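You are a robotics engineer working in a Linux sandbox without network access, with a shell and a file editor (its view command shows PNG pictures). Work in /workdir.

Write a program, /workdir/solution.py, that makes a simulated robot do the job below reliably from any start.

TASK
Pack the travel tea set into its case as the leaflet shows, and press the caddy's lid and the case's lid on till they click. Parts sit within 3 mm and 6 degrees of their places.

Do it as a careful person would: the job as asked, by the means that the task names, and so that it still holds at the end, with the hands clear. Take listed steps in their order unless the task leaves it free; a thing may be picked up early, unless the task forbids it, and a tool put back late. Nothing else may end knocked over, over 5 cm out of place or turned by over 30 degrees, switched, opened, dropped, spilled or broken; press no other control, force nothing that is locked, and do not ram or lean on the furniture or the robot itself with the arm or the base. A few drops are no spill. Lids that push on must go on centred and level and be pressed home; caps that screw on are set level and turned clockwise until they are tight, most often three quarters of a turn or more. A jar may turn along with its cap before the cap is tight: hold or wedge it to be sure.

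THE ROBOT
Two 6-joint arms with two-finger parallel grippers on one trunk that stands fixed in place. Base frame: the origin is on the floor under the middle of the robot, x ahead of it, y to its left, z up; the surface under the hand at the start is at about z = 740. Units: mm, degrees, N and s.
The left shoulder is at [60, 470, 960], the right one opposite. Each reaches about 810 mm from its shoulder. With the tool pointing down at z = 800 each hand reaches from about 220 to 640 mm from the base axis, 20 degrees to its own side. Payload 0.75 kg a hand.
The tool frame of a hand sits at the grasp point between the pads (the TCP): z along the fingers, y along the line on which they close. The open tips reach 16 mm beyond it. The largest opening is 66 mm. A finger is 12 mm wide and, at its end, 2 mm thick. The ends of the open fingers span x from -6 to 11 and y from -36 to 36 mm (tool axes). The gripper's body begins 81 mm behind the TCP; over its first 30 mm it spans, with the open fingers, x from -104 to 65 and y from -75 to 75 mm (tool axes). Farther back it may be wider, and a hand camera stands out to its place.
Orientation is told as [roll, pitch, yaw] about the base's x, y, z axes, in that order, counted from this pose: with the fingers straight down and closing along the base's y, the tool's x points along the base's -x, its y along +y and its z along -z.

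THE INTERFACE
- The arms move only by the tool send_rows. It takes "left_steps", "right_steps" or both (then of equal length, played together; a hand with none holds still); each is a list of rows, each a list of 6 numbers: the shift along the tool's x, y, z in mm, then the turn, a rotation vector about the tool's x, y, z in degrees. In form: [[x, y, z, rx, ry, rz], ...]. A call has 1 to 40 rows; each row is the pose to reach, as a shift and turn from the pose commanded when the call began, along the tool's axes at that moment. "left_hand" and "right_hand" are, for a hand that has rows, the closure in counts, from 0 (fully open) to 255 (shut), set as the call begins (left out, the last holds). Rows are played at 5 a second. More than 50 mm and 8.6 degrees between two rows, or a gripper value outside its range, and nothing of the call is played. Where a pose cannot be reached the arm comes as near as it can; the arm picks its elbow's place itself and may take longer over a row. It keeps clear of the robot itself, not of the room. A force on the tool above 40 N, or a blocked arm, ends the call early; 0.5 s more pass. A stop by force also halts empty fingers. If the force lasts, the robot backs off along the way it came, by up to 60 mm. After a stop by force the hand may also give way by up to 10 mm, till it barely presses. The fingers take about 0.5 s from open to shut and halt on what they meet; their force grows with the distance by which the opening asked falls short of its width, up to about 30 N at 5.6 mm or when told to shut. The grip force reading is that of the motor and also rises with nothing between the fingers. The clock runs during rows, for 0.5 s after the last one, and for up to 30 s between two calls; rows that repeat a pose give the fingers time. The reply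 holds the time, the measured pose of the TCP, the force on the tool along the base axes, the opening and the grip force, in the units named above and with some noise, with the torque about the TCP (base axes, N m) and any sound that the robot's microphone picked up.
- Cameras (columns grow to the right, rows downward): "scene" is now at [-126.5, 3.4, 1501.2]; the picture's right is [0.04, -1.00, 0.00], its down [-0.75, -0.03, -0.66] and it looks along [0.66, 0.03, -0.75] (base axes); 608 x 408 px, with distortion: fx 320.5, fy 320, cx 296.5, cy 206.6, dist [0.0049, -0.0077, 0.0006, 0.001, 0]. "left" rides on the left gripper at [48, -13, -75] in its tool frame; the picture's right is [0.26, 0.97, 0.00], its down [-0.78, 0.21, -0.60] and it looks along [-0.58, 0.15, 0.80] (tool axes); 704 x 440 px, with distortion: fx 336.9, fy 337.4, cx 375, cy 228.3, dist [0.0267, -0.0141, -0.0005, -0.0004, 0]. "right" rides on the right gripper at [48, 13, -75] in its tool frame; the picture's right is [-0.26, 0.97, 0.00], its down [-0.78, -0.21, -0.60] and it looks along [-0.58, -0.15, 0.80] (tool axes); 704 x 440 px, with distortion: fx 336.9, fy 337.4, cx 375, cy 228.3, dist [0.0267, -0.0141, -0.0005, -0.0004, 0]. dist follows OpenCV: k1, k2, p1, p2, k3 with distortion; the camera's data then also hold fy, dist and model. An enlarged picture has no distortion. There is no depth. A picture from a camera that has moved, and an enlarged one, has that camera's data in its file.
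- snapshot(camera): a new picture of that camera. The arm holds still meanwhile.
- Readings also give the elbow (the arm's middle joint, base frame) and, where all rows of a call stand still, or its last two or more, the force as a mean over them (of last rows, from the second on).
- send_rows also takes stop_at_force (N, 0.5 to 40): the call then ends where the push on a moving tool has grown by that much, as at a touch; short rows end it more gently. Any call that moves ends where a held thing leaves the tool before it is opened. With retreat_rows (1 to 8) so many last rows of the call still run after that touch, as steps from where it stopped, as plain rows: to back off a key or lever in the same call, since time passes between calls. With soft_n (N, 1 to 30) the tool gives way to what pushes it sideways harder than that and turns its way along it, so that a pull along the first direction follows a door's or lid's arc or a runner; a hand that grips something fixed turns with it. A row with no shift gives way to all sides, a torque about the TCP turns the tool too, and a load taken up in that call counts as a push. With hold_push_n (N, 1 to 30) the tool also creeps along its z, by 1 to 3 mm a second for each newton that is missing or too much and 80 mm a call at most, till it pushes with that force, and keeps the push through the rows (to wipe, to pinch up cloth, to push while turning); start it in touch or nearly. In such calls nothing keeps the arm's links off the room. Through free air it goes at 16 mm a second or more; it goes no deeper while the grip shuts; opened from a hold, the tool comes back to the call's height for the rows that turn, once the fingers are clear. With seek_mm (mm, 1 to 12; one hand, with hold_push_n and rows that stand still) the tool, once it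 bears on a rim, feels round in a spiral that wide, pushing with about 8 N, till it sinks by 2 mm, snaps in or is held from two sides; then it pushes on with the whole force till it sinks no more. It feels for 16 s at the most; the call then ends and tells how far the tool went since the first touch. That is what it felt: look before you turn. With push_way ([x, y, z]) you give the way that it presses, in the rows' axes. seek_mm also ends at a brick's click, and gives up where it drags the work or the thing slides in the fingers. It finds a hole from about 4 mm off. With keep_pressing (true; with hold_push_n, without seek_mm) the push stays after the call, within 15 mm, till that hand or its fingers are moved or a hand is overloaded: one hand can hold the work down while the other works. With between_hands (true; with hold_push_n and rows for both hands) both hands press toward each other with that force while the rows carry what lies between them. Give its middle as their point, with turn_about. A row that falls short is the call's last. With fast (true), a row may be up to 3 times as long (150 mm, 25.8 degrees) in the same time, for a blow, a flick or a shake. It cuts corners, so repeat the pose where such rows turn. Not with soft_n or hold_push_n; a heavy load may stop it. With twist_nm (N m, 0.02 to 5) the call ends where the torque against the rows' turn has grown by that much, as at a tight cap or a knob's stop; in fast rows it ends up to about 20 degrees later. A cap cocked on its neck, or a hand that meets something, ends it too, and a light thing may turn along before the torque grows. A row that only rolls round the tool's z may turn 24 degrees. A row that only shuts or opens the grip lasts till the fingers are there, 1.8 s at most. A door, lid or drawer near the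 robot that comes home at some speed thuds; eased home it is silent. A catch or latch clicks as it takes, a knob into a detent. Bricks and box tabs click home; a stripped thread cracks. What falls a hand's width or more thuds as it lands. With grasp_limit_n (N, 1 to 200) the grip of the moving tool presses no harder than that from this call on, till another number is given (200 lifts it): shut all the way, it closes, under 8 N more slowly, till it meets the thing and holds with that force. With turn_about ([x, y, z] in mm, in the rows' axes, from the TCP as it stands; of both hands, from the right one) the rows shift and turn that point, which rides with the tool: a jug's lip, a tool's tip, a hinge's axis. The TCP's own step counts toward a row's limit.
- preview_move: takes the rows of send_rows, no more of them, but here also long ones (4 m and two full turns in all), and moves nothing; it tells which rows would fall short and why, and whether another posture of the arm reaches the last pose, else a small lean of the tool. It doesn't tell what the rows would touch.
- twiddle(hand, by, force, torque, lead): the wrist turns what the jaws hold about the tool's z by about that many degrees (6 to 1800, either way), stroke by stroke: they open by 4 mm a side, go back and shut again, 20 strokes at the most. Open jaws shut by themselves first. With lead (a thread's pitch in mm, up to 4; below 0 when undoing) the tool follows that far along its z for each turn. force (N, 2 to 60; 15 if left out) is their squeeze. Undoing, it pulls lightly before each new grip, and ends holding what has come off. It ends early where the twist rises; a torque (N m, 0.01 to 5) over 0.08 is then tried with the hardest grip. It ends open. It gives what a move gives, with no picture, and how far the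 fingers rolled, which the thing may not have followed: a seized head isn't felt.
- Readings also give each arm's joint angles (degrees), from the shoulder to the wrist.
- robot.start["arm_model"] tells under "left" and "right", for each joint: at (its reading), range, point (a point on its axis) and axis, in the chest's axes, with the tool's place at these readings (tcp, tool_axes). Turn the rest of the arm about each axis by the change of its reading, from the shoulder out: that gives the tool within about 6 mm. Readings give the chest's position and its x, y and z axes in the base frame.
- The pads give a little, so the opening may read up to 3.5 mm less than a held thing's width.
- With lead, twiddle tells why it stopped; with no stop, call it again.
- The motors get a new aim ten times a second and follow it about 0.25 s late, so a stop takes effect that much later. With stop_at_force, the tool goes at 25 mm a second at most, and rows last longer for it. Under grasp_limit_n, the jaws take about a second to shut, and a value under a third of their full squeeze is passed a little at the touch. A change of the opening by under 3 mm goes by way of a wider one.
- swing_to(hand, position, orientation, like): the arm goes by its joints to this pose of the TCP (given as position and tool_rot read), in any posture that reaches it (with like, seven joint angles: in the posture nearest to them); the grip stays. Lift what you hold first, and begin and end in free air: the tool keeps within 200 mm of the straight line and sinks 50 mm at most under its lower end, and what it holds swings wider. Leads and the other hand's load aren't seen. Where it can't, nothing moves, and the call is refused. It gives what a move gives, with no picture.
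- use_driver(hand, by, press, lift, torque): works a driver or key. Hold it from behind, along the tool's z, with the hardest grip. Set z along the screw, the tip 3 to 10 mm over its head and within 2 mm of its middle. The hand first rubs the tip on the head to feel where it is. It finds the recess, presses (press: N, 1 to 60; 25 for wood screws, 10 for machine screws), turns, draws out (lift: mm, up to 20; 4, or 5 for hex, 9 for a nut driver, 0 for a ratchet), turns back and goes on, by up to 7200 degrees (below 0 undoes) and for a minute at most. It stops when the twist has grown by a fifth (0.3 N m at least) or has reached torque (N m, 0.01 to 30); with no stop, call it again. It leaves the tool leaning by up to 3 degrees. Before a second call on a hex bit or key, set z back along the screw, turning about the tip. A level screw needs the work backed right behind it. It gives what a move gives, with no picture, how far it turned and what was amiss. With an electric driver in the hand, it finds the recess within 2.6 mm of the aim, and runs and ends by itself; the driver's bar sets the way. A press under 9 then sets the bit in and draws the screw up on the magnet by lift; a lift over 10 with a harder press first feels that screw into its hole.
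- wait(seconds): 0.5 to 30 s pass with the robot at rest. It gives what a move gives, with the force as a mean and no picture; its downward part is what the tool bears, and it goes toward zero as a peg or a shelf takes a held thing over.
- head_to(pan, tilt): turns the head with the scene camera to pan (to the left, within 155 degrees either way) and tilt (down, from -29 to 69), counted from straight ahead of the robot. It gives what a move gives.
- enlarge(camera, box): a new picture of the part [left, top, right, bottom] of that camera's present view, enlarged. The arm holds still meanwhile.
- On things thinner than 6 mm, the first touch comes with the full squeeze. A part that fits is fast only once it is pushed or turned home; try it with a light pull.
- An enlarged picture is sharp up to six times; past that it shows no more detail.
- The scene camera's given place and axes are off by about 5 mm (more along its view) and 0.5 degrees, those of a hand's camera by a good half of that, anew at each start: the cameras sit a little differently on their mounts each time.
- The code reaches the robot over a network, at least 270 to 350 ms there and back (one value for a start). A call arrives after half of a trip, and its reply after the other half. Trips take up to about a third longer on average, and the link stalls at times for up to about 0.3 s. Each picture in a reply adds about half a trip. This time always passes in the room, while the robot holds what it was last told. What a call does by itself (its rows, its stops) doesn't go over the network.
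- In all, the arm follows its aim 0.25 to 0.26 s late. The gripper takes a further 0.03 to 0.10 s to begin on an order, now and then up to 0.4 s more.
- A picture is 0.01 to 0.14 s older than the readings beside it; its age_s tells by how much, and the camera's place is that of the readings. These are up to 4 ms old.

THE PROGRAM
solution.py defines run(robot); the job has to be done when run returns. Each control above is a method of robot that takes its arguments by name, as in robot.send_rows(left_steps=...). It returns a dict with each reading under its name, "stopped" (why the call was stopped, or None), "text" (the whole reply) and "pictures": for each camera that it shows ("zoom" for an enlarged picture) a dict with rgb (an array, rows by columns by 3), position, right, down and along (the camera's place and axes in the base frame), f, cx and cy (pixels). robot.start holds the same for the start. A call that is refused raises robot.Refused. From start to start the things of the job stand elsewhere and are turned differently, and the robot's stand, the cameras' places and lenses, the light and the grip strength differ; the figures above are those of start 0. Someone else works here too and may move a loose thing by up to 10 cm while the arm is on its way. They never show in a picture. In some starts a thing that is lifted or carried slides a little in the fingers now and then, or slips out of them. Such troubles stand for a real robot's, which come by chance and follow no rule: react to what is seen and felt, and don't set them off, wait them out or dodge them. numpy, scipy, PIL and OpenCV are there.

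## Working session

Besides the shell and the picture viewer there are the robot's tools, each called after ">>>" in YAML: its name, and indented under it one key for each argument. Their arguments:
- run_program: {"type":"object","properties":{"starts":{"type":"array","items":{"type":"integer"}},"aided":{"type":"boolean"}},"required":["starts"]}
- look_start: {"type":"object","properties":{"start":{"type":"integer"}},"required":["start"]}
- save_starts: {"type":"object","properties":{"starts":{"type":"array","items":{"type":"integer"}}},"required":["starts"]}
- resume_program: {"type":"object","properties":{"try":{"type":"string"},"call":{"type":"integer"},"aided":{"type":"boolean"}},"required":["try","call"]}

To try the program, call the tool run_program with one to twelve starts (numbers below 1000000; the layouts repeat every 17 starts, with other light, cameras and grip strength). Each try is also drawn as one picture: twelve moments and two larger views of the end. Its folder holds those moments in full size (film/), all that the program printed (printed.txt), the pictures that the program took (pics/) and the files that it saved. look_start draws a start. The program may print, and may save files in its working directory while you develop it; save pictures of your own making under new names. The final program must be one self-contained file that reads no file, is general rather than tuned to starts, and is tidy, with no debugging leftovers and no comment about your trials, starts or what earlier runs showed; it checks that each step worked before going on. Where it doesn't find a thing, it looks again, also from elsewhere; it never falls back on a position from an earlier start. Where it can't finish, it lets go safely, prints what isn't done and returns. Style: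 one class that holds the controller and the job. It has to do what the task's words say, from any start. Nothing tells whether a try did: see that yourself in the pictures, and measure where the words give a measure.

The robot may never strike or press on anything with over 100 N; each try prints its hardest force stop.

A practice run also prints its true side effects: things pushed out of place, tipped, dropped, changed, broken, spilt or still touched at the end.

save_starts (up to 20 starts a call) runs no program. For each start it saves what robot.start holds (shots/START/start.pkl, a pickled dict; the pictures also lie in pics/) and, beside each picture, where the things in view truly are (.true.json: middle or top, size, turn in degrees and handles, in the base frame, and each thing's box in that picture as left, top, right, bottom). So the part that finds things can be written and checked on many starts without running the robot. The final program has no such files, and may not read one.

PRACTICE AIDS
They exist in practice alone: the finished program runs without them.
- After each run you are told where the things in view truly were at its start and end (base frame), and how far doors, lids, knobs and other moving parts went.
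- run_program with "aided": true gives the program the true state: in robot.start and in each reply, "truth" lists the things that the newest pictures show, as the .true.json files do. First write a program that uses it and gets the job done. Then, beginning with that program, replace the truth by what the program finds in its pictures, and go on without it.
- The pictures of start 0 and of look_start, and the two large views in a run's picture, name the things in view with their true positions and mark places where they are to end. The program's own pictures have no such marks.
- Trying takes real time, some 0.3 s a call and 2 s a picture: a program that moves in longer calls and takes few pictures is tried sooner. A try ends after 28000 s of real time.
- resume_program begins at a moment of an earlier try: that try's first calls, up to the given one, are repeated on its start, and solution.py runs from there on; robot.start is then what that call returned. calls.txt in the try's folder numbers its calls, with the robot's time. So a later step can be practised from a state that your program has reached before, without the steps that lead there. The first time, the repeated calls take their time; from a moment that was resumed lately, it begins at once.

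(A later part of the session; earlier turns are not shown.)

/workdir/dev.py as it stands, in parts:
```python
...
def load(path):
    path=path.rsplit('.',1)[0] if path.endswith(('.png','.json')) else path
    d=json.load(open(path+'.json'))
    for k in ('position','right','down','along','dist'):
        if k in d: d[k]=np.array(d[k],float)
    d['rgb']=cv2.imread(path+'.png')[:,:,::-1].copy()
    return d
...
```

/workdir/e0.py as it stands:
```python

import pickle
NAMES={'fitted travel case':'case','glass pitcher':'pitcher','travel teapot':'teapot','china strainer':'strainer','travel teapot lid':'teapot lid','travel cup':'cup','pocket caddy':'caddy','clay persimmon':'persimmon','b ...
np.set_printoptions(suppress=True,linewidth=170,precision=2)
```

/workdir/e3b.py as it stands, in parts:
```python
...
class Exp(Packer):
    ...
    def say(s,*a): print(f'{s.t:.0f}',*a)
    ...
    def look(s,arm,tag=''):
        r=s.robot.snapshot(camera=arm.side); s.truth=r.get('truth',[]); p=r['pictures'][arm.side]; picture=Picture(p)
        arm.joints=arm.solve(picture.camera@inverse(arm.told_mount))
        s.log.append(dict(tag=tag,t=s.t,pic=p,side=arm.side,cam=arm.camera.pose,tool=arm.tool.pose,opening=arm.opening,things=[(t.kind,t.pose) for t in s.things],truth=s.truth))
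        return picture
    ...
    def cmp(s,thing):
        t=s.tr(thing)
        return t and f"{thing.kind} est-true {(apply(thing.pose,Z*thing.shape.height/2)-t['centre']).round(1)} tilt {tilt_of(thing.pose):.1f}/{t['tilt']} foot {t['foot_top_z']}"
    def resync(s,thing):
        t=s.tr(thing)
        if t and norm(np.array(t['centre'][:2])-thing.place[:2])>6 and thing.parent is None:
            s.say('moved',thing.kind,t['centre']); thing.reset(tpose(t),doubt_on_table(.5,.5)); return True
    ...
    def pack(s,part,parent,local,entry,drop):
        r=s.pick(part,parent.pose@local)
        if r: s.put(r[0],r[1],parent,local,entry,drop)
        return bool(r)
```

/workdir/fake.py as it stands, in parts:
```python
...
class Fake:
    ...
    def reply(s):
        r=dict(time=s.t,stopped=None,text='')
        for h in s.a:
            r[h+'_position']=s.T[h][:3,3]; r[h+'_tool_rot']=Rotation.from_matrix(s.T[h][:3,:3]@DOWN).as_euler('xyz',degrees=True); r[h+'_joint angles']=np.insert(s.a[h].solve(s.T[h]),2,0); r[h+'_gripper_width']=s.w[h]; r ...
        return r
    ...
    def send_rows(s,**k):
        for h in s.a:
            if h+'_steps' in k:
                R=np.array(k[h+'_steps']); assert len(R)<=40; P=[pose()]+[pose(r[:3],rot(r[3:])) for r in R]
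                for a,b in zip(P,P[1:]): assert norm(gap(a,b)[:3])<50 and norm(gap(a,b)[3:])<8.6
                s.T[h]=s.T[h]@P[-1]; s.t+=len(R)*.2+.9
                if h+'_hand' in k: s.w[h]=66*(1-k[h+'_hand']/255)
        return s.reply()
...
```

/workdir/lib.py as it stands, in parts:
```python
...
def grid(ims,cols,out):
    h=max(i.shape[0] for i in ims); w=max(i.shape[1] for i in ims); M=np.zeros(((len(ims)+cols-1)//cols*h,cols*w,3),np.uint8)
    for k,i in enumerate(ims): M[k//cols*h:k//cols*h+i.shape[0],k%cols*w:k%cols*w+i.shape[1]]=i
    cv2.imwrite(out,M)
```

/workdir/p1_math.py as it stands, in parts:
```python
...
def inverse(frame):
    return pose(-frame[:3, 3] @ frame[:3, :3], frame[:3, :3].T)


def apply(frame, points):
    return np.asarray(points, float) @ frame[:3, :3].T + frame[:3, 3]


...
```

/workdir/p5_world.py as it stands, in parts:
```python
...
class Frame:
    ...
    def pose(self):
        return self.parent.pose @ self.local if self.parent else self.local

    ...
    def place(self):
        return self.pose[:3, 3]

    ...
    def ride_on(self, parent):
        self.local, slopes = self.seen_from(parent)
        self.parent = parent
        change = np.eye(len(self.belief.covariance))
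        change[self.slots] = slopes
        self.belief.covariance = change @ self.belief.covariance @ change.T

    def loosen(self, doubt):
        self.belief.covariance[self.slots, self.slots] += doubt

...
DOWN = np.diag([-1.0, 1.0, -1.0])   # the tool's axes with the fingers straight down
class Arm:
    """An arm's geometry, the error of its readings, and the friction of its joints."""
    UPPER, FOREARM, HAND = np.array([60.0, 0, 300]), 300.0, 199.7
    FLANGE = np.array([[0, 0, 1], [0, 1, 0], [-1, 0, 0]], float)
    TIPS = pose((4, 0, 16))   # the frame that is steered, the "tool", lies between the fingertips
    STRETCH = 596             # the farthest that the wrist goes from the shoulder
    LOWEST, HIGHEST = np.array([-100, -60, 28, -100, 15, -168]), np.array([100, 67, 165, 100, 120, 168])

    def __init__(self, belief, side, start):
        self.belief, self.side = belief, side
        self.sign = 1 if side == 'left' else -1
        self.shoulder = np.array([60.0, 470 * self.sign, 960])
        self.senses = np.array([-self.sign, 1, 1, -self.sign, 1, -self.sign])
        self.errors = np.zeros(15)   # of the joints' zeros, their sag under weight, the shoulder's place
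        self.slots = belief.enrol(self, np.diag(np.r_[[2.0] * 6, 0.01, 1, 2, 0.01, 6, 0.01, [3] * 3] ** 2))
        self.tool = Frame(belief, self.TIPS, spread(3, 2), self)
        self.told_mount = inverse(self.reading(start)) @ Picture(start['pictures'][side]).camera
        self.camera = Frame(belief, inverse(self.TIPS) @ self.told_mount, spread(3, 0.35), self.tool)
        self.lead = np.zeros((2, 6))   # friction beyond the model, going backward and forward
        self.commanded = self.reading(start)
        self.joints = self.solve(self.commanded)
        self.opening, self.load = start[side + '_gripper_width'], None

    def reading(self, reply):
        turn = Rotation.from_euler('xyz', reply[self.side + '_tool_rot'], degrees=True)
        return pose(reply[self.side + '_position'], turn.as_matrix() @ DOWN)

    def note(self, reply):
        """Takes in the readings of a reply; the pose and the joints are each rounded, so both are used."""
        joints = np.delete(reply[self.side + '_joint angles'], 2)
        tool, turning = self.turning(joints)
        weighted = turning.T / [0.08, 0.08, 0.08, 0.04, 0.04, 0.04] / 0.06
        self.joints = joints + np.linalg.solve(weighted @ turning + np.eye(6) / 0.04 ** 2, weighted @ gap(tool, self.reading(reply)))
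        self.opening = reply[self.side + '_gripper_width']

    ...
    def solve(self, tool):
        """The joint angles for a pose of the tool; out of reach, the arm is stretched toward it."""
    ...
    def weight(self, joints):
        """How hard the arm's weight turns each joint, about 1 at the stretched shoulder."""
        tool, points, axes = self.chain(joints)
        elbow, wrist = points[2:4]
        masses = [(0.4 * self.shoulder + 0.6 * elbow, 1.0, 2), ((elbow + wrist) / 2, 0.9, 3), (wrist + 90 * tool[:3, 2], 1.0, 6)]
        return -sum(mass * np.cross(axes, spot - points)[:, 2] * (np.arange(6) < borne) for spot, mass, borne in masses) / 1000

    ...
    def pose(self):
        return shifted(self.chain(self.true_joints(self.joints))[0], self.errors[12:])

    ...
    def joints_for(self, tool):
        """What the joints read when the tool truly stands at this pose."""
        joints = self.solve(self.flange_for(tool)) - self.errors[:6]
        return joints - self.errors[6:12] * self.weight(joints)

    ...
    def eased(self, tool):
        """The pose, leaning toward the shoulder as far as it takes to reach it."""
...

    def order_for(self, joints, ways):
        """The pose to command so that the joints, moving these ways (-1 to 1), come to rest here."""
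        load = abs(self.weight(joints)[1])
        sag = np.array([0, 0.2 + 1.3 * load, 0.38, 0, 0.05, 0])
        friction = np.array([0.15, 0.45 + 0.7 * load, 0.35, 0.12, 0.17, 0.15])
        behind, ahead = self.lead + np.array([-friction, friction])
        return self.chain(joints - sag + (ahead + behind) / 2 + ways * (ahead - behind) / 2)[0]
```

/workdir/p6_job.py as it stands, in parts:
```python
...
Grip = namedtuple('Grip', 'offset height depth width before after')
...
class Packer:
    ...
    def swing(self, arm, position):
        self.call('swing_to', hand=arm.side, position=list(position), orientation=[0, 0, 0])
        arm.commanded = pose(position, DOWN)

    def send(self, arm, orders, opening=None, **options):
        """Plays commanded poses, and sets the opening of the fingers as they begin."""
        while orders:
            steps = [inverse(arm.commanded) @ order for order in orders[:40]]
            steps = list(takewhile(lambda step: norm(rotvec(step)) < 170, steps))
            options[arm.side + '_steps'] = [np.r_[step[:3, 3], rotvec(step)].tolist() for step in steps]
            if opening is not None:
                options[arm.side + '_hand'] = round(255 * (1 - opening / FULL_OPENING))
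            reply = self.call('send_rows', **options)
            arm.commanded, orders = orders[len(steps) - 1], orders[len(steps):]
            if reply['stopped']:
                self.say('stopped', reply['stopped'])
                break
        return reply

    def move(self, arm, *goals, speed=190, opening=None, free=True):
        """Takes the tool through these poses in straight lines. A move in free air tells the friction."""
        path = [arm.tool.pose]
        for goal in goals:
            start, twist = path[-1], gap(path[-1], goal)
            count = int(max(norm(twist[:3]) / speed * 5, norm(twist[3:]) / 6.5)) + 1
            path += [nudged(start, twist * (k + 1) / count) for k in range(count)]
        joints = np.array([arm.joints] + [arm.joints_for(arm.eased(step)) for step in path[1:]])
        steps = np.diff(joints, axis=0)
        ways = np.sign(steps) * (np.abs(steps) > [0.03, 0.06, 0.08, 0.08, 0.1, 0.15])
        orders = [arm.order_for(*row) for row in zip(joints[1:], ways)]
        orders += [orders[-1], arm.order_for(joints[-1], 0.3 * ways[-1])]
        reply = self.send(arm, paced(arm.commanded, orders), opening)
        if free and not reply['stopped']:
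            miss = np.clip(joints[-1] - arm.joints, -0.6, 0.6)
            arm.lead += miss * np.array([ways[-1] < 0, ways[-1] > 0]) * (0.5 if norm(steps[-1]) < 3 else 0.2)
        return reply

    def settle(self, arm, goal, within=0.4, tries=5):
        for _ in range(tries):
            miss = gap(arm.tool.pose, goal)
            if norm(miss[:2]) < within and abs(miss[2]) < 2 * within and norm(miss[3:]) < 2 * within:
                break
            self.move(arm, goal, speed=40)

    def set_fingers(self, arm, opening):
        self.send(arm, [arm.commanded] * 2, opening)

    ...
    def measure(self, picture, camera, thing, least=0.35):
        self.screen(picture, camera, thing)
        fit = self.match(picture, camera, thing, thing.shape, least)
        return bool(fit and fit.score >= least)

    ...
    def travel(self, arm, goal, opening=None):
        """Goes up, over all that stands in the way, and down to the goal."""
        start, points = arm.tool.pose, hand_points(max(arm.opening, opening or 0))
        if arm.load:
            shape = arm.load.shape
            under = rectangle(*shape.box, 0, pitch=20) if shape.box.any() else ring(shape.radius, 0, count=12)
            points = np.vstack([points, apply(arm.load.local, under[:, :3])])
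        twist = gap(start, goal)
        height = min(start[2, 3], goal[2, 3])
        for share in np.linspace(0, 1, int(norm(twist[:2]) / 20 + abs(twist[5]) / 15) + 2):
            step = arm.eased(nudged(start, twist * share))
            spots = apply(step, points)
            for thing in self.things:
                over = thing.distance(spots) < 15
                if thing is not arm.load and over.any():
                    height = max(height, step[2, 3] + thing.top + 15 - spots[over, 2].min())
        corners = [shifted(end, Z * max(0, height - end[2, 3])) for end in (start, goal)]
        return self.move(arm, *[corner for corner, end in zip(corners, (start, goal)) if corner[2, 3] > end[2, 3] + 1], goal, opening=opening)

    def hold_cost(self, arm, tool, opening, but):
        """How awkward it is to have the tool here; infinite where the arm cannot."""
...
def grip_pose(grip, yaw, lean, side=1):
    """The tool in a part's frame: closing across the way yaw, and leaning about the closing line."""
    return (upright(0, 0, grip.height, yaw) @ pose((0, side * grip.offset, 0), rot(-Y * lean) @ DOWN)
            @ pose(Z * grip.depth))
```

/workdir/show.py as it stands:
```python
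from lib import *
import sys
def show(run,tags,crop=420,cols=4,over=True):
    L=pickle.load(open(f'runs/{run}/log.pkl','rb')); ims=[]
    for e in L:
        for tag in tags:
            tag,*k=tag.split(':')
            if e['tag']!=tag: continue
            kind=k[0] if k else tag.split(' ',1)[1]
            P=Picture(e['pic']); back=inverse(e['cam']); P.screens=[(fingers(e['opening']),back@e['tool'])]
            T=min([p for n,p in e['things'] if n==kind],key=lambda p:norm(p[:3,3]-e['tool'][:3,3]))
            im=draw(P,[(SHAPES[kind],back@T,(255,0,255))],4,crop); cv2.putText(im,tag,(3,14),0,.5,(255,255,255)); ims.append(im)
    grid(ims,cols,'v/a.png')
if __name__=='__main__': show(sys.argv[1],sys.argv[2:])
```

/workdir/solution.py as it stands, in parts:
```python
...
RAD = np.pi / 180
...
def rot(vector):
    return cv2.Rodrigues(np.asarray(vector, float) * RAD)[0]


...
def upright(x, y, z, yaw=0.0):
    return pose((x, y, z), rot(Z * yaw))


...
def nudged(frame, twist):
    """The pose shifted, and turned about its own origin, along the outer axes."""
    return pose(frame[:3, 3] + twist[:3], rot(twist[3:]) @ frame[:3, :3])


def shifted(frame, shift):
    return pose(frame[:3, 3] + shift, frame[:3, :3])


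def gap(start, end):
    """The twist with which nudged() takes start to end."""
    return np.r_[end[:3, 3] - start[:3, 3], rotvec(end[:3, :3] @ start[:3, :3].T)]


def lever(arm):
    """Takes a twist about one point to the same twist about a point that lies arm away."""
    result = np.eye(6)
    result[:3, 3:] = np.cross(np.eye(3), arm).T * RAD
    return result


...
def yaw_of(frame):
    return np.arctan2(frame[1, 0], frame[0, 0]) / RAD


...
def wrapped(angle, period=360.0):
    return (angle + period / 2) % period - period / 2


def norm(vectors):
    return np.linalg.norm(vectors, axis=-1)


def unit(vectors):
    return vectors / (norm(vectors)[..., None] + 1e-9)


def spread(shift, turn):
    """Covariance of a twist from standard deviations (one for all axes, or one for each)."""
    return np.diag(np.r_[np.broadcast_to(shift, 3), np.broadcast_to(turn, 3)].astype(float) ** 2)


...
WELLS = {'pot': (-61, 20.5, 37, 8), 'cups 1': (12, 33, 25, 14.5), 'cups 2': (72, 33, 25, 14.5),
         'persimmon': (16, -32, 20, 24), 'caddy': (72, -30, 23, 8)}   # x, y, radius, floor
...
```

View /workdir/v/a.png

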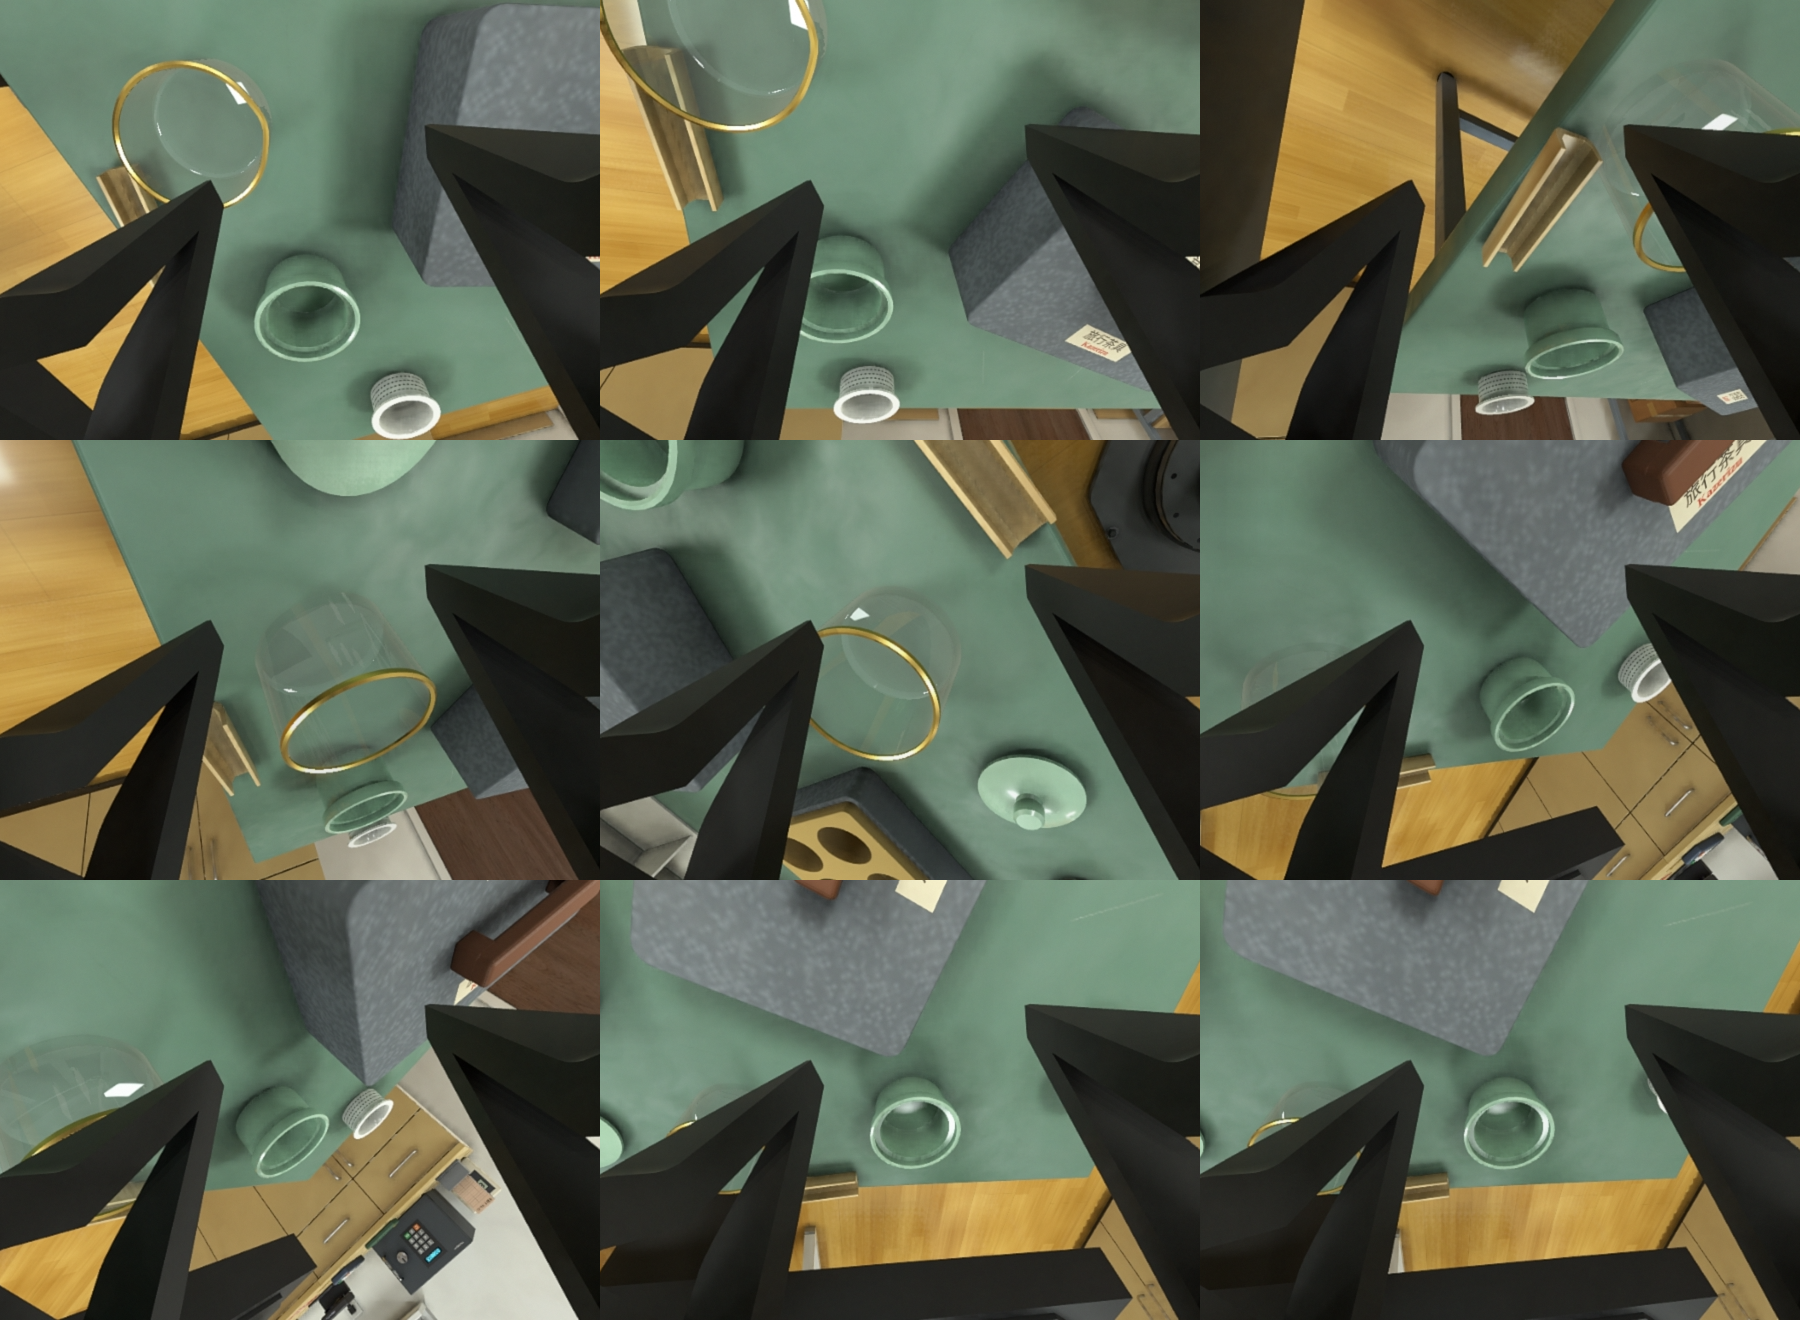

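```bash
cd /workdir && cat > t9.py <<'E'
from lib import *
L=pickle.load(open(f'runs/011_start0/log.pkl','rb'))
for e in L:
    if e['side']=='right':
        T=[p for n,p in e['things'] if n==e['tag'][6:]][0]; v=apply(inverse(e['cam']),T[:3,3]); print(e['tag'],round(e['t']),v.round(),end='; ')
L=pickle.load(open(f'runs/011_start8/log.pkl','rb')); ims=[]
for t in('after caddy lid','pressed caddy lid','far case lid','held case lid'):
    ims+= [e['pic']['rgb'][:,:,::-1] for e in L if e['tag']==t][:1]
grid(ims,2,'v/a.png')
E
OMP_NUM_THREADS=1 python t9.py; echo; sed -n 95,112p runs/011_start0/calls.txt | cut -c1-200
```

```text
photo teapot 96 [-15. -67. 199.]; photo teapot 102 [ 16. -66. 197.]; photo teapot 108 [ 10. -40. 205.]; photo teapot 112 [ -9. -46. 207.]; photo scoop 118 [-44. -90. 142.]; photo scoop 121 [ -50. -114.  137.]; photo scoop 124 [ -57. -119.  137.]; photo scoop 127 [ -58. -120.  136.]; photo scoop 131 [ -42. -124.  136.]; photo scoop 134 [ -38. -124.  137.]; photo scoop 138 [ -34. -125.  137.]; photo scoop 140 [ -34. -125.  136.]; photo scoop 143 [ -32. -126.  135.]; photo scoop 145 [ -32. -126.  135.]; photo scoop 156 [  57. -110.  131.]; photo case lid 161 [167. -58. 235.]; photo case lid 166 [156.   5. 267.]; photo case lid 170 [150.  14. 283.]; photo case lid 174 [232.  91. 354.]; photo case lid 177 [231.  90. 356.]; photo case lid 179 [231.  90. 356.]; photo case lid 185 [225.  12. 324.]; photo case lid 198 [159.  83. 367.]; photo case lid 206 [-234.   -8.  278.]; photo case lid 212 [   7. -131.  213.]; photo case lid 223 [  47. -152.  184.]; photo case lid 236 [  83. -142.  224.]; photo case lid 240 [  65. -154.  217.]; photo case lid 250 [-102. -127.  272.]; photo case lid 254 [ -34. -171.  189.]; photo case lid 258 [ -33. -172.  188.]; photo case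 lid 260 [ -33. -172.  188.]; 
95 129.6 s send_rows
96 130.6 s send_rows
97 130.9 s snapshot
98 132.1 s send_rows
99 133.1 s send_rows
100 134.1 s send_rows
101 134.4 s snapshot
102 135.6 s send_rows
103 136.6 s send_rows
104 137.6 s send_rows
105 137.9 s snapshot
106 139.1 s send_rows
107 140.1 s send_rows
108 140.4 s snapshot
109 141.8 s send_rows
110 142.8 s send_rows
111 143.1 s snapshot
112 144.2 s send_rows
```

View /workdir/v/a.png

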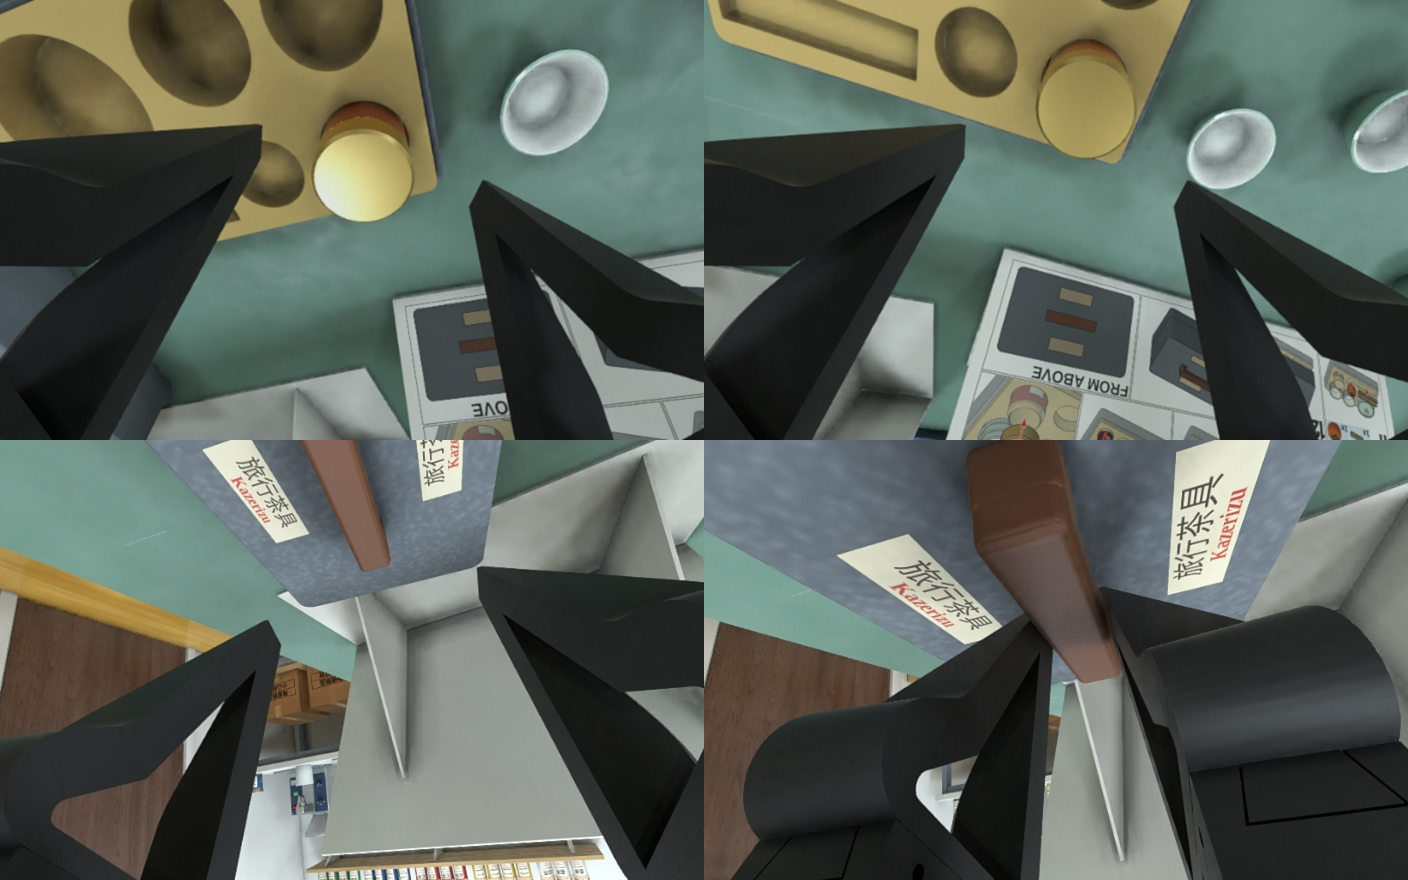

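```bash
cd /workdir && python - <<'E'
s=open('p5_world.py').read()
s=s.replace('''    def order_for(self, joints, ways):
        """The pose to command so that the joints, moving these ways (-1 to 1), come to rest here."""
        load = abs(self.weight(joints)[1])
        sag = np.array([0, 0.2 + 1.3 * load, 0.38, 0, 0.05, 0])
''','''    def between(self, start, goal, count):
        """Poses along a straight line, on which the wrist rolls the way that its range allows."""
        def parts(tool):
            axis = np.cross(tool[:3, 2], Z)
            tilt = unit(axis) * np.arcsin(min(norm(axis), 1)) / RAD
            ahead = np.arctan2(*(tool[:3, 3] - self.shoulder)[1::-1]) / RAD
            return np.r_[tool[:3, 3], tilt, ahead + wrapped(yaw_of(rot(-tilt) @ tool[:3, :3] @ DOWN) - ahead)]
        first, last = parts(start), parts(goal)
        count = max(count, int(norm(last[3:] - first[3:]) / 6.5) + 1)
        return [pose(row[:3], rot(row[3:6]) @ rot(Z * row[6]) @ DOWN) for row in np.linspace(first, last, count + 1)[1:]]

    def order_for(self, joints, ways, force=(0, 0, 0)):
        """The pose to command so that the joints, moving these ways (-1 to 1), rest here under a force."""
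        load = abs(self.weight(joints)[1])
        tool, turning = self.turning(joints)
        torques = force @ (lever(tool[:3, :3] @ self.TIPS[:3, 3]) @ turning)[:3] / RAD / 1000
        sag = np.array([0, 0.2 + 1.3 * load, 0.38, 0, 0.05, 0]) + torques / self.STIFFNESS
''')
s=s.replace("    LOWEST, HIGHEST = np.array([-100, -60, 28, -100, 15, -168]), np.array([100, 67, 165, 100, 120, 168])",
"    STIFFNESS = np.array([0.75, 4.6, 4.0, 0.18, 0.65, 0.18])   # N m a degree\n    LOWEST, HIGHEST = np.array([-100, -60, 28, -90, 15, -155]), np.array([100, 67, 165, 90, 120, 155])")
open('p5_world.py','w').write(s)
s=open('p6_job.py').read()
s=s.replace('''            start, twist = path[-1], gap(path[-1], goal)
            count = int(max(norm(twist[:3]) / speed * 5, norm(twist[3:]) / 6.5)) + 1
            path += [nudged(start, twist * (k + 1) / count) for k in range(count)]
''','''            path += arm.between(path[-1], goal, int(norm(gap(path[-1], goal)[:3]) / speed * 5) + 1)
''')
s=s.replace('''        orders = [arm.order_for(*row) for row in zip(joints[1:], ways)]
        orders += [orders[-1], arm.order_for(joints[-1], 0.3 * ways[-1])]
''','''        orders = [arm.order_for(*row, -Z * arm.borne) for row in zip(joints[1:], ways)]
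        orders += [orders[-1], arm.order_for(joints[-1], 0.3 * ways[-1], -Z * arm.borne)]
''')
s=s.replace('''        for share in np.linspace(0, 1, int(norm(twist[:2]) / 20 + abs(twist[5]) / 15) + 2):
            step = arm.eased(nudged(start, twist * share))
''','''        for step in map(arm.eased, [start] + arm.between(start, goal, int(norm(gap(start, goal)[:2]) / 20) + 1)):
''').replace("        twist = gap(start, goal)\n        height","        height")
s=s.replace('''            if reply['stopped']:
                self.say('stopped', reply['stopped'])
''','''            if reply['stopped']:
                arm.commanded = arm.reading(reply)
                self.say('stopped', reply['stopped'])
''')
s=s.replace('''        if free and not reply['stopped']:
''','''        if np.abs(joints[-1] - arm.joints).max() > 2.5:
            self.say('LOST', joints[-1], arm.joints, reply['text'])
        if free and not reply['stopped']:
''')
open('p6_job.py','w').write(s)
s=open('p5_world.py').read()
s=s.replace("start[side + '_gripper_width'], None\n","start[side + '_gripper_width'], None\n        self.borne = 0.0               # the weight that hangs on the tool\n")
open('p5_world.py','w').write(s)
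E
cat > e4.py <<'E'
def run(robot):
    s=Exp(robot); L,R=s.arms; o=s.one; c=s.case
    def well(n,up=0): x,y,r,f=WELLS[n]; return upright(x,y,f+up)
    def press(arm,spot,forces,thing,opening=0):
        T=arm.eased(pose(spot,DOWN)); s.travel(arm,shifted(T,Z*10),opening=opening); s.settle(arm,shifted(T,Z*4))
        s.move(arm,shifted(T,-Z*1),speed=20,free=False); T=arm.tool.pose; q=arm.joints_for(shifted(T,-Z*2)); w=np.sign(q-arm.joints)*[0,1,1,0,0,0]
        for f in forces:
            r=s.send(arm,[arm.order_for(q,w,Z*(f-k)) for k in(3,1,0,0,0)])
            s.say(' press',f,gap(T,arm.tool.pose),r[arm.side+'_wrist_force'],r[arm.side+'_ft_torque'],arm.joints-arm.solve(arm.commanded))
            if r['stopped']: break
        r=robot.send_rows(**{arm.side+'_steps':[[0]*6]*15},hold_push_n=30); arm.note(r); s.say(r['stopped'],gap(T,arm.tool.pose),[l for l in r['text'].split('\n') if not l.startswith(('left_','right_','chest','head'))],r[arm.side+'_wrist_force'])
        r=robot.send_rows(**{arm.side+'_steps':[[0,0,-40,0,0,0],[0,0,-70,0,0,0]]}); arm.note(r)
        s.swing(arm,(340,300*arm.sign,950)); s.travel(arm,shifted(T,Z*60),opening=66); s.look(arm,'pressed'); s.say(s.cmp(thing))
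    try:
        for a in s.arms: s.swing(a,(340,400*a.sign,1000))
        if round(c.place[0])==459:
            s.pack(o('caddy'),c,well('caddy'),30,.5) and s.pack(o('caddy lid'),o('caddy'),upright(0,0,51),7,.5)
            press(L,apply(o('caddy').pose,Z*67),(5,10,15,20,25,30,35),o('caddy lid'))
        else:
            # move the case: pinch a web
            best=None
            for a_,b_ in(('cups 1','persimmon'),('cups 1','pot'),('persimmon','pot'),('cups 2','persimmon'),('cups 1','caddy')):
                A,B=np.array(WELLS[a_]),np.array(WELLS[b_]); u=unit(B[:2]-A[:2]); p,q=A[:2]+u*A[2],B[:2]-u*B[2]; m=(p+q)/2; yaw=np.arctan2(u[1],u[0])/RAD+90
                for arm in s.arms:
                    for flip in(0,180):
                        for lean in range(0,45,5):
                            g=upright(*m,0)@grip_pose(Grip(0,33,5,0,0,0),yaw+flip,lean); cost=s.hold_cost(arm,c.pose@g,norm(p-q)+14,[c])+lean**2/10
                            if best is None or cost<best[0]: best=(cost,arm,g,norm(p-q),a_,b_,lean)
            cost,arm,g,w=best[:4]; s.say(arm.side,cost,best[3:])
            for up in(70,30):
              while True:
                s.travel(arm,shifted(c.pose@g,Z*up),opening=66); P=s.look(arm,'far case')
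                if not s.resync(c): break
              s.measure(P,arm.camera,c)
            s.move(arm,shifted(c.pose@g,Z*14),opening=w+14); s.settle(arm,shifted(c.pose@g,Z*14),.7); s.move(arm,c.pose@g,speed=40); s.set_fingers(arm,0); s.say('width',arm.opening,w)
            T=arm.tool.pose; C=c.pose; c.ride_on(arm.tool); c.loosen(spread(1,2))
            s.move(arm,shifted(T,Z*20),speed=40,free=False); P=s.look(arm,'held case'); s.measure(P,arm.camera,c); s.say('lift',gap(shifted(T,Z*20),arm.tool.pose),s.cmp(c))
            s.move(arm,T,speed=40,free=False)
            G=upright(C[0,3]-30,C[1,3]+70,740,yaw_of(C)+40)@inverse(C)@T
            s.move(arm,G,speed=40,free=False); P=s.look(arm,'held case'); s.measure(P,arm.camera,c); s.say('drag',gap(G,arm.tool.pose),s.cmp(c))
            s.set_fingers(arm,w+12); s.move(arm,shifted(arm.tool.pose,Z*80))
    finally:
        pickle.dump(s.log,open('log.pkl','wb'))
E
cat p[0-9]_*.py e0.py e3b.py e4.py > solution.py; cd /tmp; for k in 0 8; do OMP_NUM_THREADS=1 python /workdir/fake.py $k 2>&1 | grep -Ev '^[0-9]+  ' | tail -30; done
```

```text
0 right 11.39732361562066 (np.float64(40.7962703157311), 'cups 2', 'persimmon', 10)
18 width 0.0 40.7962703157311
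20 lift [ 4.18  3.62 17.71  1.15 -1.33  0.  ] case est-true [ 4.4  3.8 38.5] tilt 1.8/0 foot [740.0, 778.0]
26 drag [ 0.62  1.5   3.29 10.54 -9.93  0.07] case est-true [-27.6  73.4   4.9] tilt 14.5/0 foot [740.0, 778.0]
1.2278637886047363
0 caddy left lean (0, 1) 0
39 caddy lid left lean (0, 1) 0
Traceback (most recent call last):
  File "/workdir/fake.py", line 26, in <module>
    t=time.time(); run(Fake(int(sys.argv[1]))); print(time.time()-t)
                   ~~~^^^^^^^^^^^^^^^^^^^^^^^^
  File "<string>", line 937, in run
  File "<string>", line 928, in press
KeyError: 'left_ft_torque'
```

```bash
cd /workdir && python - <<'E'
s=open('e4.py').read()
s=s.replace("G=upright(C[0,3]-30,C[1,3]+70,740,yaw_of(C)+40)@inverse(C)@T","G=min([upright(C[0,3]-20,C[1,3]+60*arm.sign,740,yaw_of(C)+k)@inverse(C)@T for k in(40,-40)],key=arm.stretch)")
open('e4.py','w').write(s)
E
sed -i "s/r\[h+'_wrist_force'\]=\[0,0,0\]/r[h+'_wrist_force']=r[h+'_ft_torque']=[0,0,0]/" fake.py
cat p[0-9]_*.py e0.py e3b.py e4.py > solution.py; cd /tmp; for k in 0 8; do OMP_NUM_THREADS=1 python /workdir/fake.py $k 2>&1 | grep -Ev '^[0-9]+  ' | tail -3; done
```

```text
20 lift [ 4.18  3.62 17.71  1.15 -1.33  0.  ] case est-true [ 4.4  3.8 38.5] tilt 1.8/0 foot [740.0, 778.0]
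26 drag [ 2.97  3.19 12.27  0.88 -0.99  0.02] case est-true [-16.9 -56.6  13.2] tilt 1.3/0 foot [740.0, 778.0]
1.0633230209350586
90 None [-24.95  20.13 -63.48   4.99   6.21  -0.16] [''] [0, 0, 0]
97 caddy lid est-true [ -58.3 -420.7   59. ] tilt 0.0/0 foot [740.0, 756.0]
2.5338590145111084
```

>>> run_program:
  starts: [0,8]
  aided: true

```text
start 0: the program ran to its end; ended at 31 s after 20 calls; force stops 0; side effects: none; picture: runs/012_start0/film.png
truly, at the start (base frame, mm): fitted travel case middle [525.0, -20.0, 759.0], turned -90.0 degrees; glass pitcher middle [369.0, -205.0, 767.0], turned -94.0 degrees; travel teapot middle [378.0, -345.0, 763.0], turned -100.0 degrees; china strainer middle [418.0, -506.0, 755.0], turned -179.0 degrees; travel teapot lid middle [352.0, -73.0, 754.0], turned -162.0 degrees; travel cup middle [652.0, 153.0, 755.0], turned 75.0 degrees; travel cup middle [426.0, 393.0, 755.0], turned -159.0 degrees; travel cup middle [525.0, 281.0, 755.0], turned -41.0 degrees; travel cup middle [372.0, 109.0, 755.0], turned -96.0 degrees; travel cup middle [316.0, 384.0, 755.0], turned -176.0 degrees; travel cup middle [522.0, 387.0, 755.0], turned 65.0 degrees; pocket caddy middle [323.0, 227.0, 769.0], turned -166.0 degrees; clay persimmon middle [375.0, 42.0, 755.0], turned 166.0 degrees; bamboo leaf scoop middle [296.0, -252.0, 748.0], turned -100.0 degrees; pocket caddy lid middle [441.0, 250.0, 748.0], turned -180.0 degrees; travel case lid middle [582.0, -300.0, 786.0], turned 158.0 degrees
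truly, at the end (base frame, mm): fitted travel case middle [508.0, -80.0, 759.0], turned -129.0 degrees; glass pitcher middle [369.0, -205.0, 767.0], turned -94.0 degrees; travel teapot middle [378.0, -345.0, 763.0], turned -100.0 degrees; china strainer middle [418.0, -506.0, 755.0], turned -179.0 degrees; travel teapot lid middle [352.0, -73.0, 754.0], turned -162.0 degrees; travel cup middle [652.0, 153.0, 755.0], turned 75.0 degrees; travel cup middle [426.0, 393.0, 755.0], turned -159.0 degrees; travel cup middle [525.0, 281.0, 755.0], turned -41.0 degrees; travel cup middle [372.0, 109.0, 755.0], turned -96.0 degrees; travel cup middle [316.0, 384.0, 755.0], turned -176.0 degrees; travel cup middle [522.0, 387.0, 755.0], turned 65.0 degrees; pocket caddy middle [323.0, 227.0, 769.0], turned -166.0 degrees; clay persimmon middle [375.0, 42.0, 755.0], turned 166.0 degrees; bamboo leaf scoop middle [296.0, -252.0, 748.0], turned -100.0 degrees; pocket caddy lid middle [441.0, 250.0, 748.0], turned -180.0 degrees; travel case lid middle [576.0, -308.0, 786.0], turned 163.0 degrees
3 right 11.39732361562066 (np.float64(40.7962703157311), 'cups 2', 'persimmon', 10)
21 width 42.5 40.7962703157311
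22 lift [ -2.66  -2.4  -10.67  -0.69   0.65   0.06] case est-true [-0.1  0.4  0.1] tilt 0.7/1 foot [747.0, 789.0]
28 drag [ 2.37 -1.04  0.19  0.01 -0.26  0.35] case est-true [-1.2 -0.6  0.6] tilt 0.4/0 foot [740.0, 779.0]

start 8: the program ran to its end; ended at 136 s after 83 calls; force stops 0; side effects: none; picture: runs/012_start8/film.png
truly, at the start (base frame, mm): fitted travel case middle [459.0, 83.0, 759.0], turned 87.0 degrees; glass pitcher middle [372.0, -157.0, 767.0], turned 40.0 degrees; travel teapot middle [430.0, -357.0, 763.0], turned -104.0 degrees; china strainer middle [303.0, -277.0, 755.0], turned 105.0 degrees; travel teapot lid middle [275.0, 62.0, 754.0], turned 168.0 degrees; travel cup middle [591.0, 487.0, 755.0], turned -14.0 degrees; travel cup middle [375.0, 560.0, 755.0], turned 22.0 degrees; travel cup middle [508.0, 248.0, 755.0], turned 9.0 degrees; travel cup middle [281.0, -30.0, 755.0], turned 85.0 degrees; travel cup middle [472.0, 338.0, 755.0], turned 26.0 degrees; travel cup middle [300.0, 365.0, 755.0], turned 97.0 degrees; pocket caddy middle [378.0, 409.0, 769.0], turned 94.0 degrees; clay persimmon middle [385.0, 303.0, 755.0], turned -46.0 degrees; bamboo leaf scoop middle [353.0, 237.0, 748.0], turned 168.0 degrees; pocket caddy lid middle [551.0, 574.0, 748.0], turned -68.0 degrees; travel case lid middle [585.0, -195.0, 786.0], turned -12.0 degrees
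truly, at the end (base frame, mm): fitted travel case middle [459.0, 83.0, 759.0], turned 87.0 degrees; glass pitcher middle [372.0, -157.0, 767.0], turned 40.0 degrees; travel teapot middle [430.0, -357.0, 763.0], turned -104.0 degrees; china strainer middle [303.0, -277.0, 755.0], turned 105.0 degrees; travel teapot lid middle [275.0, 62.0, 754.0], turned 168.0 degrees; travel cup middle [591.0, 487.0, 755.0], turned -14.0 degrees; travel cup middle [375.0, 560.0, 755.0], turned 22.0 degrees; travel cup middle [508.0, 248.0, 755.0], turned 9.0 degrees; travel cup middle [281.0, -30.0, 755.0], turned 85.0 degrees; travel cup middle [472.0, 338.0, 755.0], turned 26.0 degrees; travel cup middle [300.0, 365.0, 755.0], turned 97.0 degrees; pocket caddy middle [380.0, 413.0, 769.0], turned 84.0 degrees; clay persimmon middle [385.0, 303.0, 755.0], turned -46.0 degrees; bamboo leaf scoop middle [353.0, 237.0, 748.0], turned 168.0 degrees; pocket caddy lid middle [494.0, 153.0, 781.0], turned -115.0 degrees; travel case lid middle [585.0, -195.0, 786.0], turned -12.0 degrees
 0. 0.] caddy est-true [-1.5 -4.1 24.7] tilt 0.1/0 foot [740.0, 798.0]
38  at entry [False, True] [False, True] [ 1.4  -1.48  0.56 -0.26 -0.36 -0.01] caddy est-true [ 110.5 -257.8   39.5] tilt 0.5/0 foot [740.0, 798.0] case est-true [-0.3  0.1  0.1] tilt 0.0/0 foot [740.0, 778.0]
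42  down [-0.36 -0.22 -1.08] [-1.16  0.3  -0.33] caddy est-true [ 113.2 -260.     9. ] tilt 0.2/0 foot [740.0, 798.0]
48  after False [0. 0. 0. 0. 0. 0.] caddy est-true [ 112.  -259.4    8.1] tilt 0.0/0 foot [740.0, 798.0] case est-true [-0.3  0.1  0.1] tilt 0.0/0 foot [740.0, 778.0]
48 caddy lid left lean (0, 1) 0
71  seen True True miss [ 0.3  -0.38 -0.62 -0.11 -0.15  0.16] width 43.7 tool moved [ 0.29 -1.14  0.64]
73  held True width 43.7 in hand [-0.17 -0.36  0.4  -0.06  0.19 -0.01] caddy lid est-true [ 0.4  0.4 -1.1] tilt 0.2/1 foot [767.0, 784.0]
90  at entry [True, True, False] [True, True, False] [-0.14 -0.52  0.9  -0.06  0.18  0.08] caddy lid est-true [-0.2 -0.3 -5.6] tilt 0.2/0 foot [812.0, 829.0] case est-true [-0.3 -0.   0.3] tilt 0.1/0 foot [740.0, 778.0]
94  down [-1.06  0.56  0.88] [-0.72  0.24 -0.23] caddy lid est-true [ 0.6 -0.7 -1.6] tilt 0.3/1 foot [802.0, 819.0]
99  after False [0. 0. 0. 0. 0. 0.] caddy lid est-true [-1.4  1.2 25.3] tilt 0.1/92 foot [758.0, 806.0] case est-true [-0.3 -0.   0.3] tilt 0.1/0 foot [740.0, 778.0]
114  press 5 [-2.51  3.14 -9.1   0.78  0.61 -0.1 ] [-5.5, 2.7, 3.2] [-0.1, -0.22, 0.01] [-0.05 -0.37 -0.28 -0.26  0.16  0.11]
116  press 10 [ -3.12   3.32 -10.25   0.96   0.72  -0.16] [1.6, -1.1, 8.4] [0.01, 0.16, -0.02] [ 0.   -0.82 -0.64 -0.09  0.21  0.14]
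118  press 15 [ -3.51   4.17 -10.8    1.26   0.75  -0.32] [-4.1, 2.9, 12.4] [-0.2, -0.16, -0.01] [ 0.05 -1.37 -0.95 -0.09  0.3   0.12]
120  press 20 [ -3.78   4.13 -11.31   1.44   0.71  -0.46] [6.4, -5.9, 18.5] [0.01, 0.13, -0.01] [ 0.14 -1.9  -1.32 -0.02  0.3   0.15]
122  press 25 [ -4.07   4.22 -11.8    1.45   0.72  -0.46] [6.9, -7.3, 23.9] [0.1, 0.25, -0.01] [ 0.15 -2.49 -1.56  0.23  0.18  0.16]
124  press 30 [ -4.51   4.43 -12.46   1.76   0.52  -0.71] [6.9, -9.2, 28.8] [-0.05, 0.08, -0.01] [ 0.31 -3.09 -1.74  0.08  0.03  0.23]
126  press 35 [ -4.88   4.54 -12.83   1.83   0.42  -0.82] [10.8, -12.4, 34.5] [0.09, 0.23, -0.03] [ 0.37 -3.75 -1.87  0.21 -0.18  0.23]
126 None [ -5.46   4.58 -12.63   1.86   0.39  -0.86] ['time: 129.4', "left joints allow a turn about the tool's z of: [200.0, -140.0]"] [7.9, -9.3, 32.5]
136 caddy lid est-true [-1.4  0.2 26.3] tilt 0.1/80 foot [756.0, 806.0]
```

```bash
cd /workdir && head -6 runs/012_start8/printed.txt | cut -c1-250; sed -n 1,16p runs/012_start8/calls.txt | tr '\n' ';'; OMP_NUM_THREADS=1 python show.py 012_start8 'far caddy' 'near caddy' 'held caddy'
```

```text
4 caddy left lean (0, 1) 0
19  seen True True miss [-0.22 -0.25 -0.21  0.09  0.09 -0.02] width 41.4 tool moved [-0.08 -0.    0.29]
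22 stopped stopped in row 5 (left hand): the held thing left the tool; the commanded pose is now the measured one
22  held False width 0.0 in hand [0. 0. 0. 0. 0. 0.] caddy est-true [-1.5 -4.1 24.7] tilt 0.1/0 foot [740.0, 798.0]
38  at entry [False, True] [False, True] [ 1.4  -1.48  0.56 -0.26 -0.36 -0.01] caddy est-true [ 110.5 -257.8   39.5] tilt 0.5/0 foot [740.0, 798.0] case est-true [-0.3  0.1  0.1] tilt 0.0/0 foot [740.0, 778.0]
42  down [-0.36 -0.22 -1.08] [-1.16  0.3  -0.33] caddy est-true [ 113.2 -260.     9. ] tilt 0.2/0 foot [740.0, 798.0]
1 1.5 s swing_to;2 3.8 s swing_to;3 6.0 s send_rows;4 6.5 s snapshot;5 8.7 s send_rows;6 9.2 s snapshot;7 11.1 s send_rows;8 12.7 s send_rows;9 14.5 s send_rows;10 16.2 s send_rows;11 17.7 s send_rows;12 19.2 s send_rows;13 22.0 s send_rows;14 22.3 s snapshot;15 25.5 s send_rows;16 26.0 s snapshot;
```

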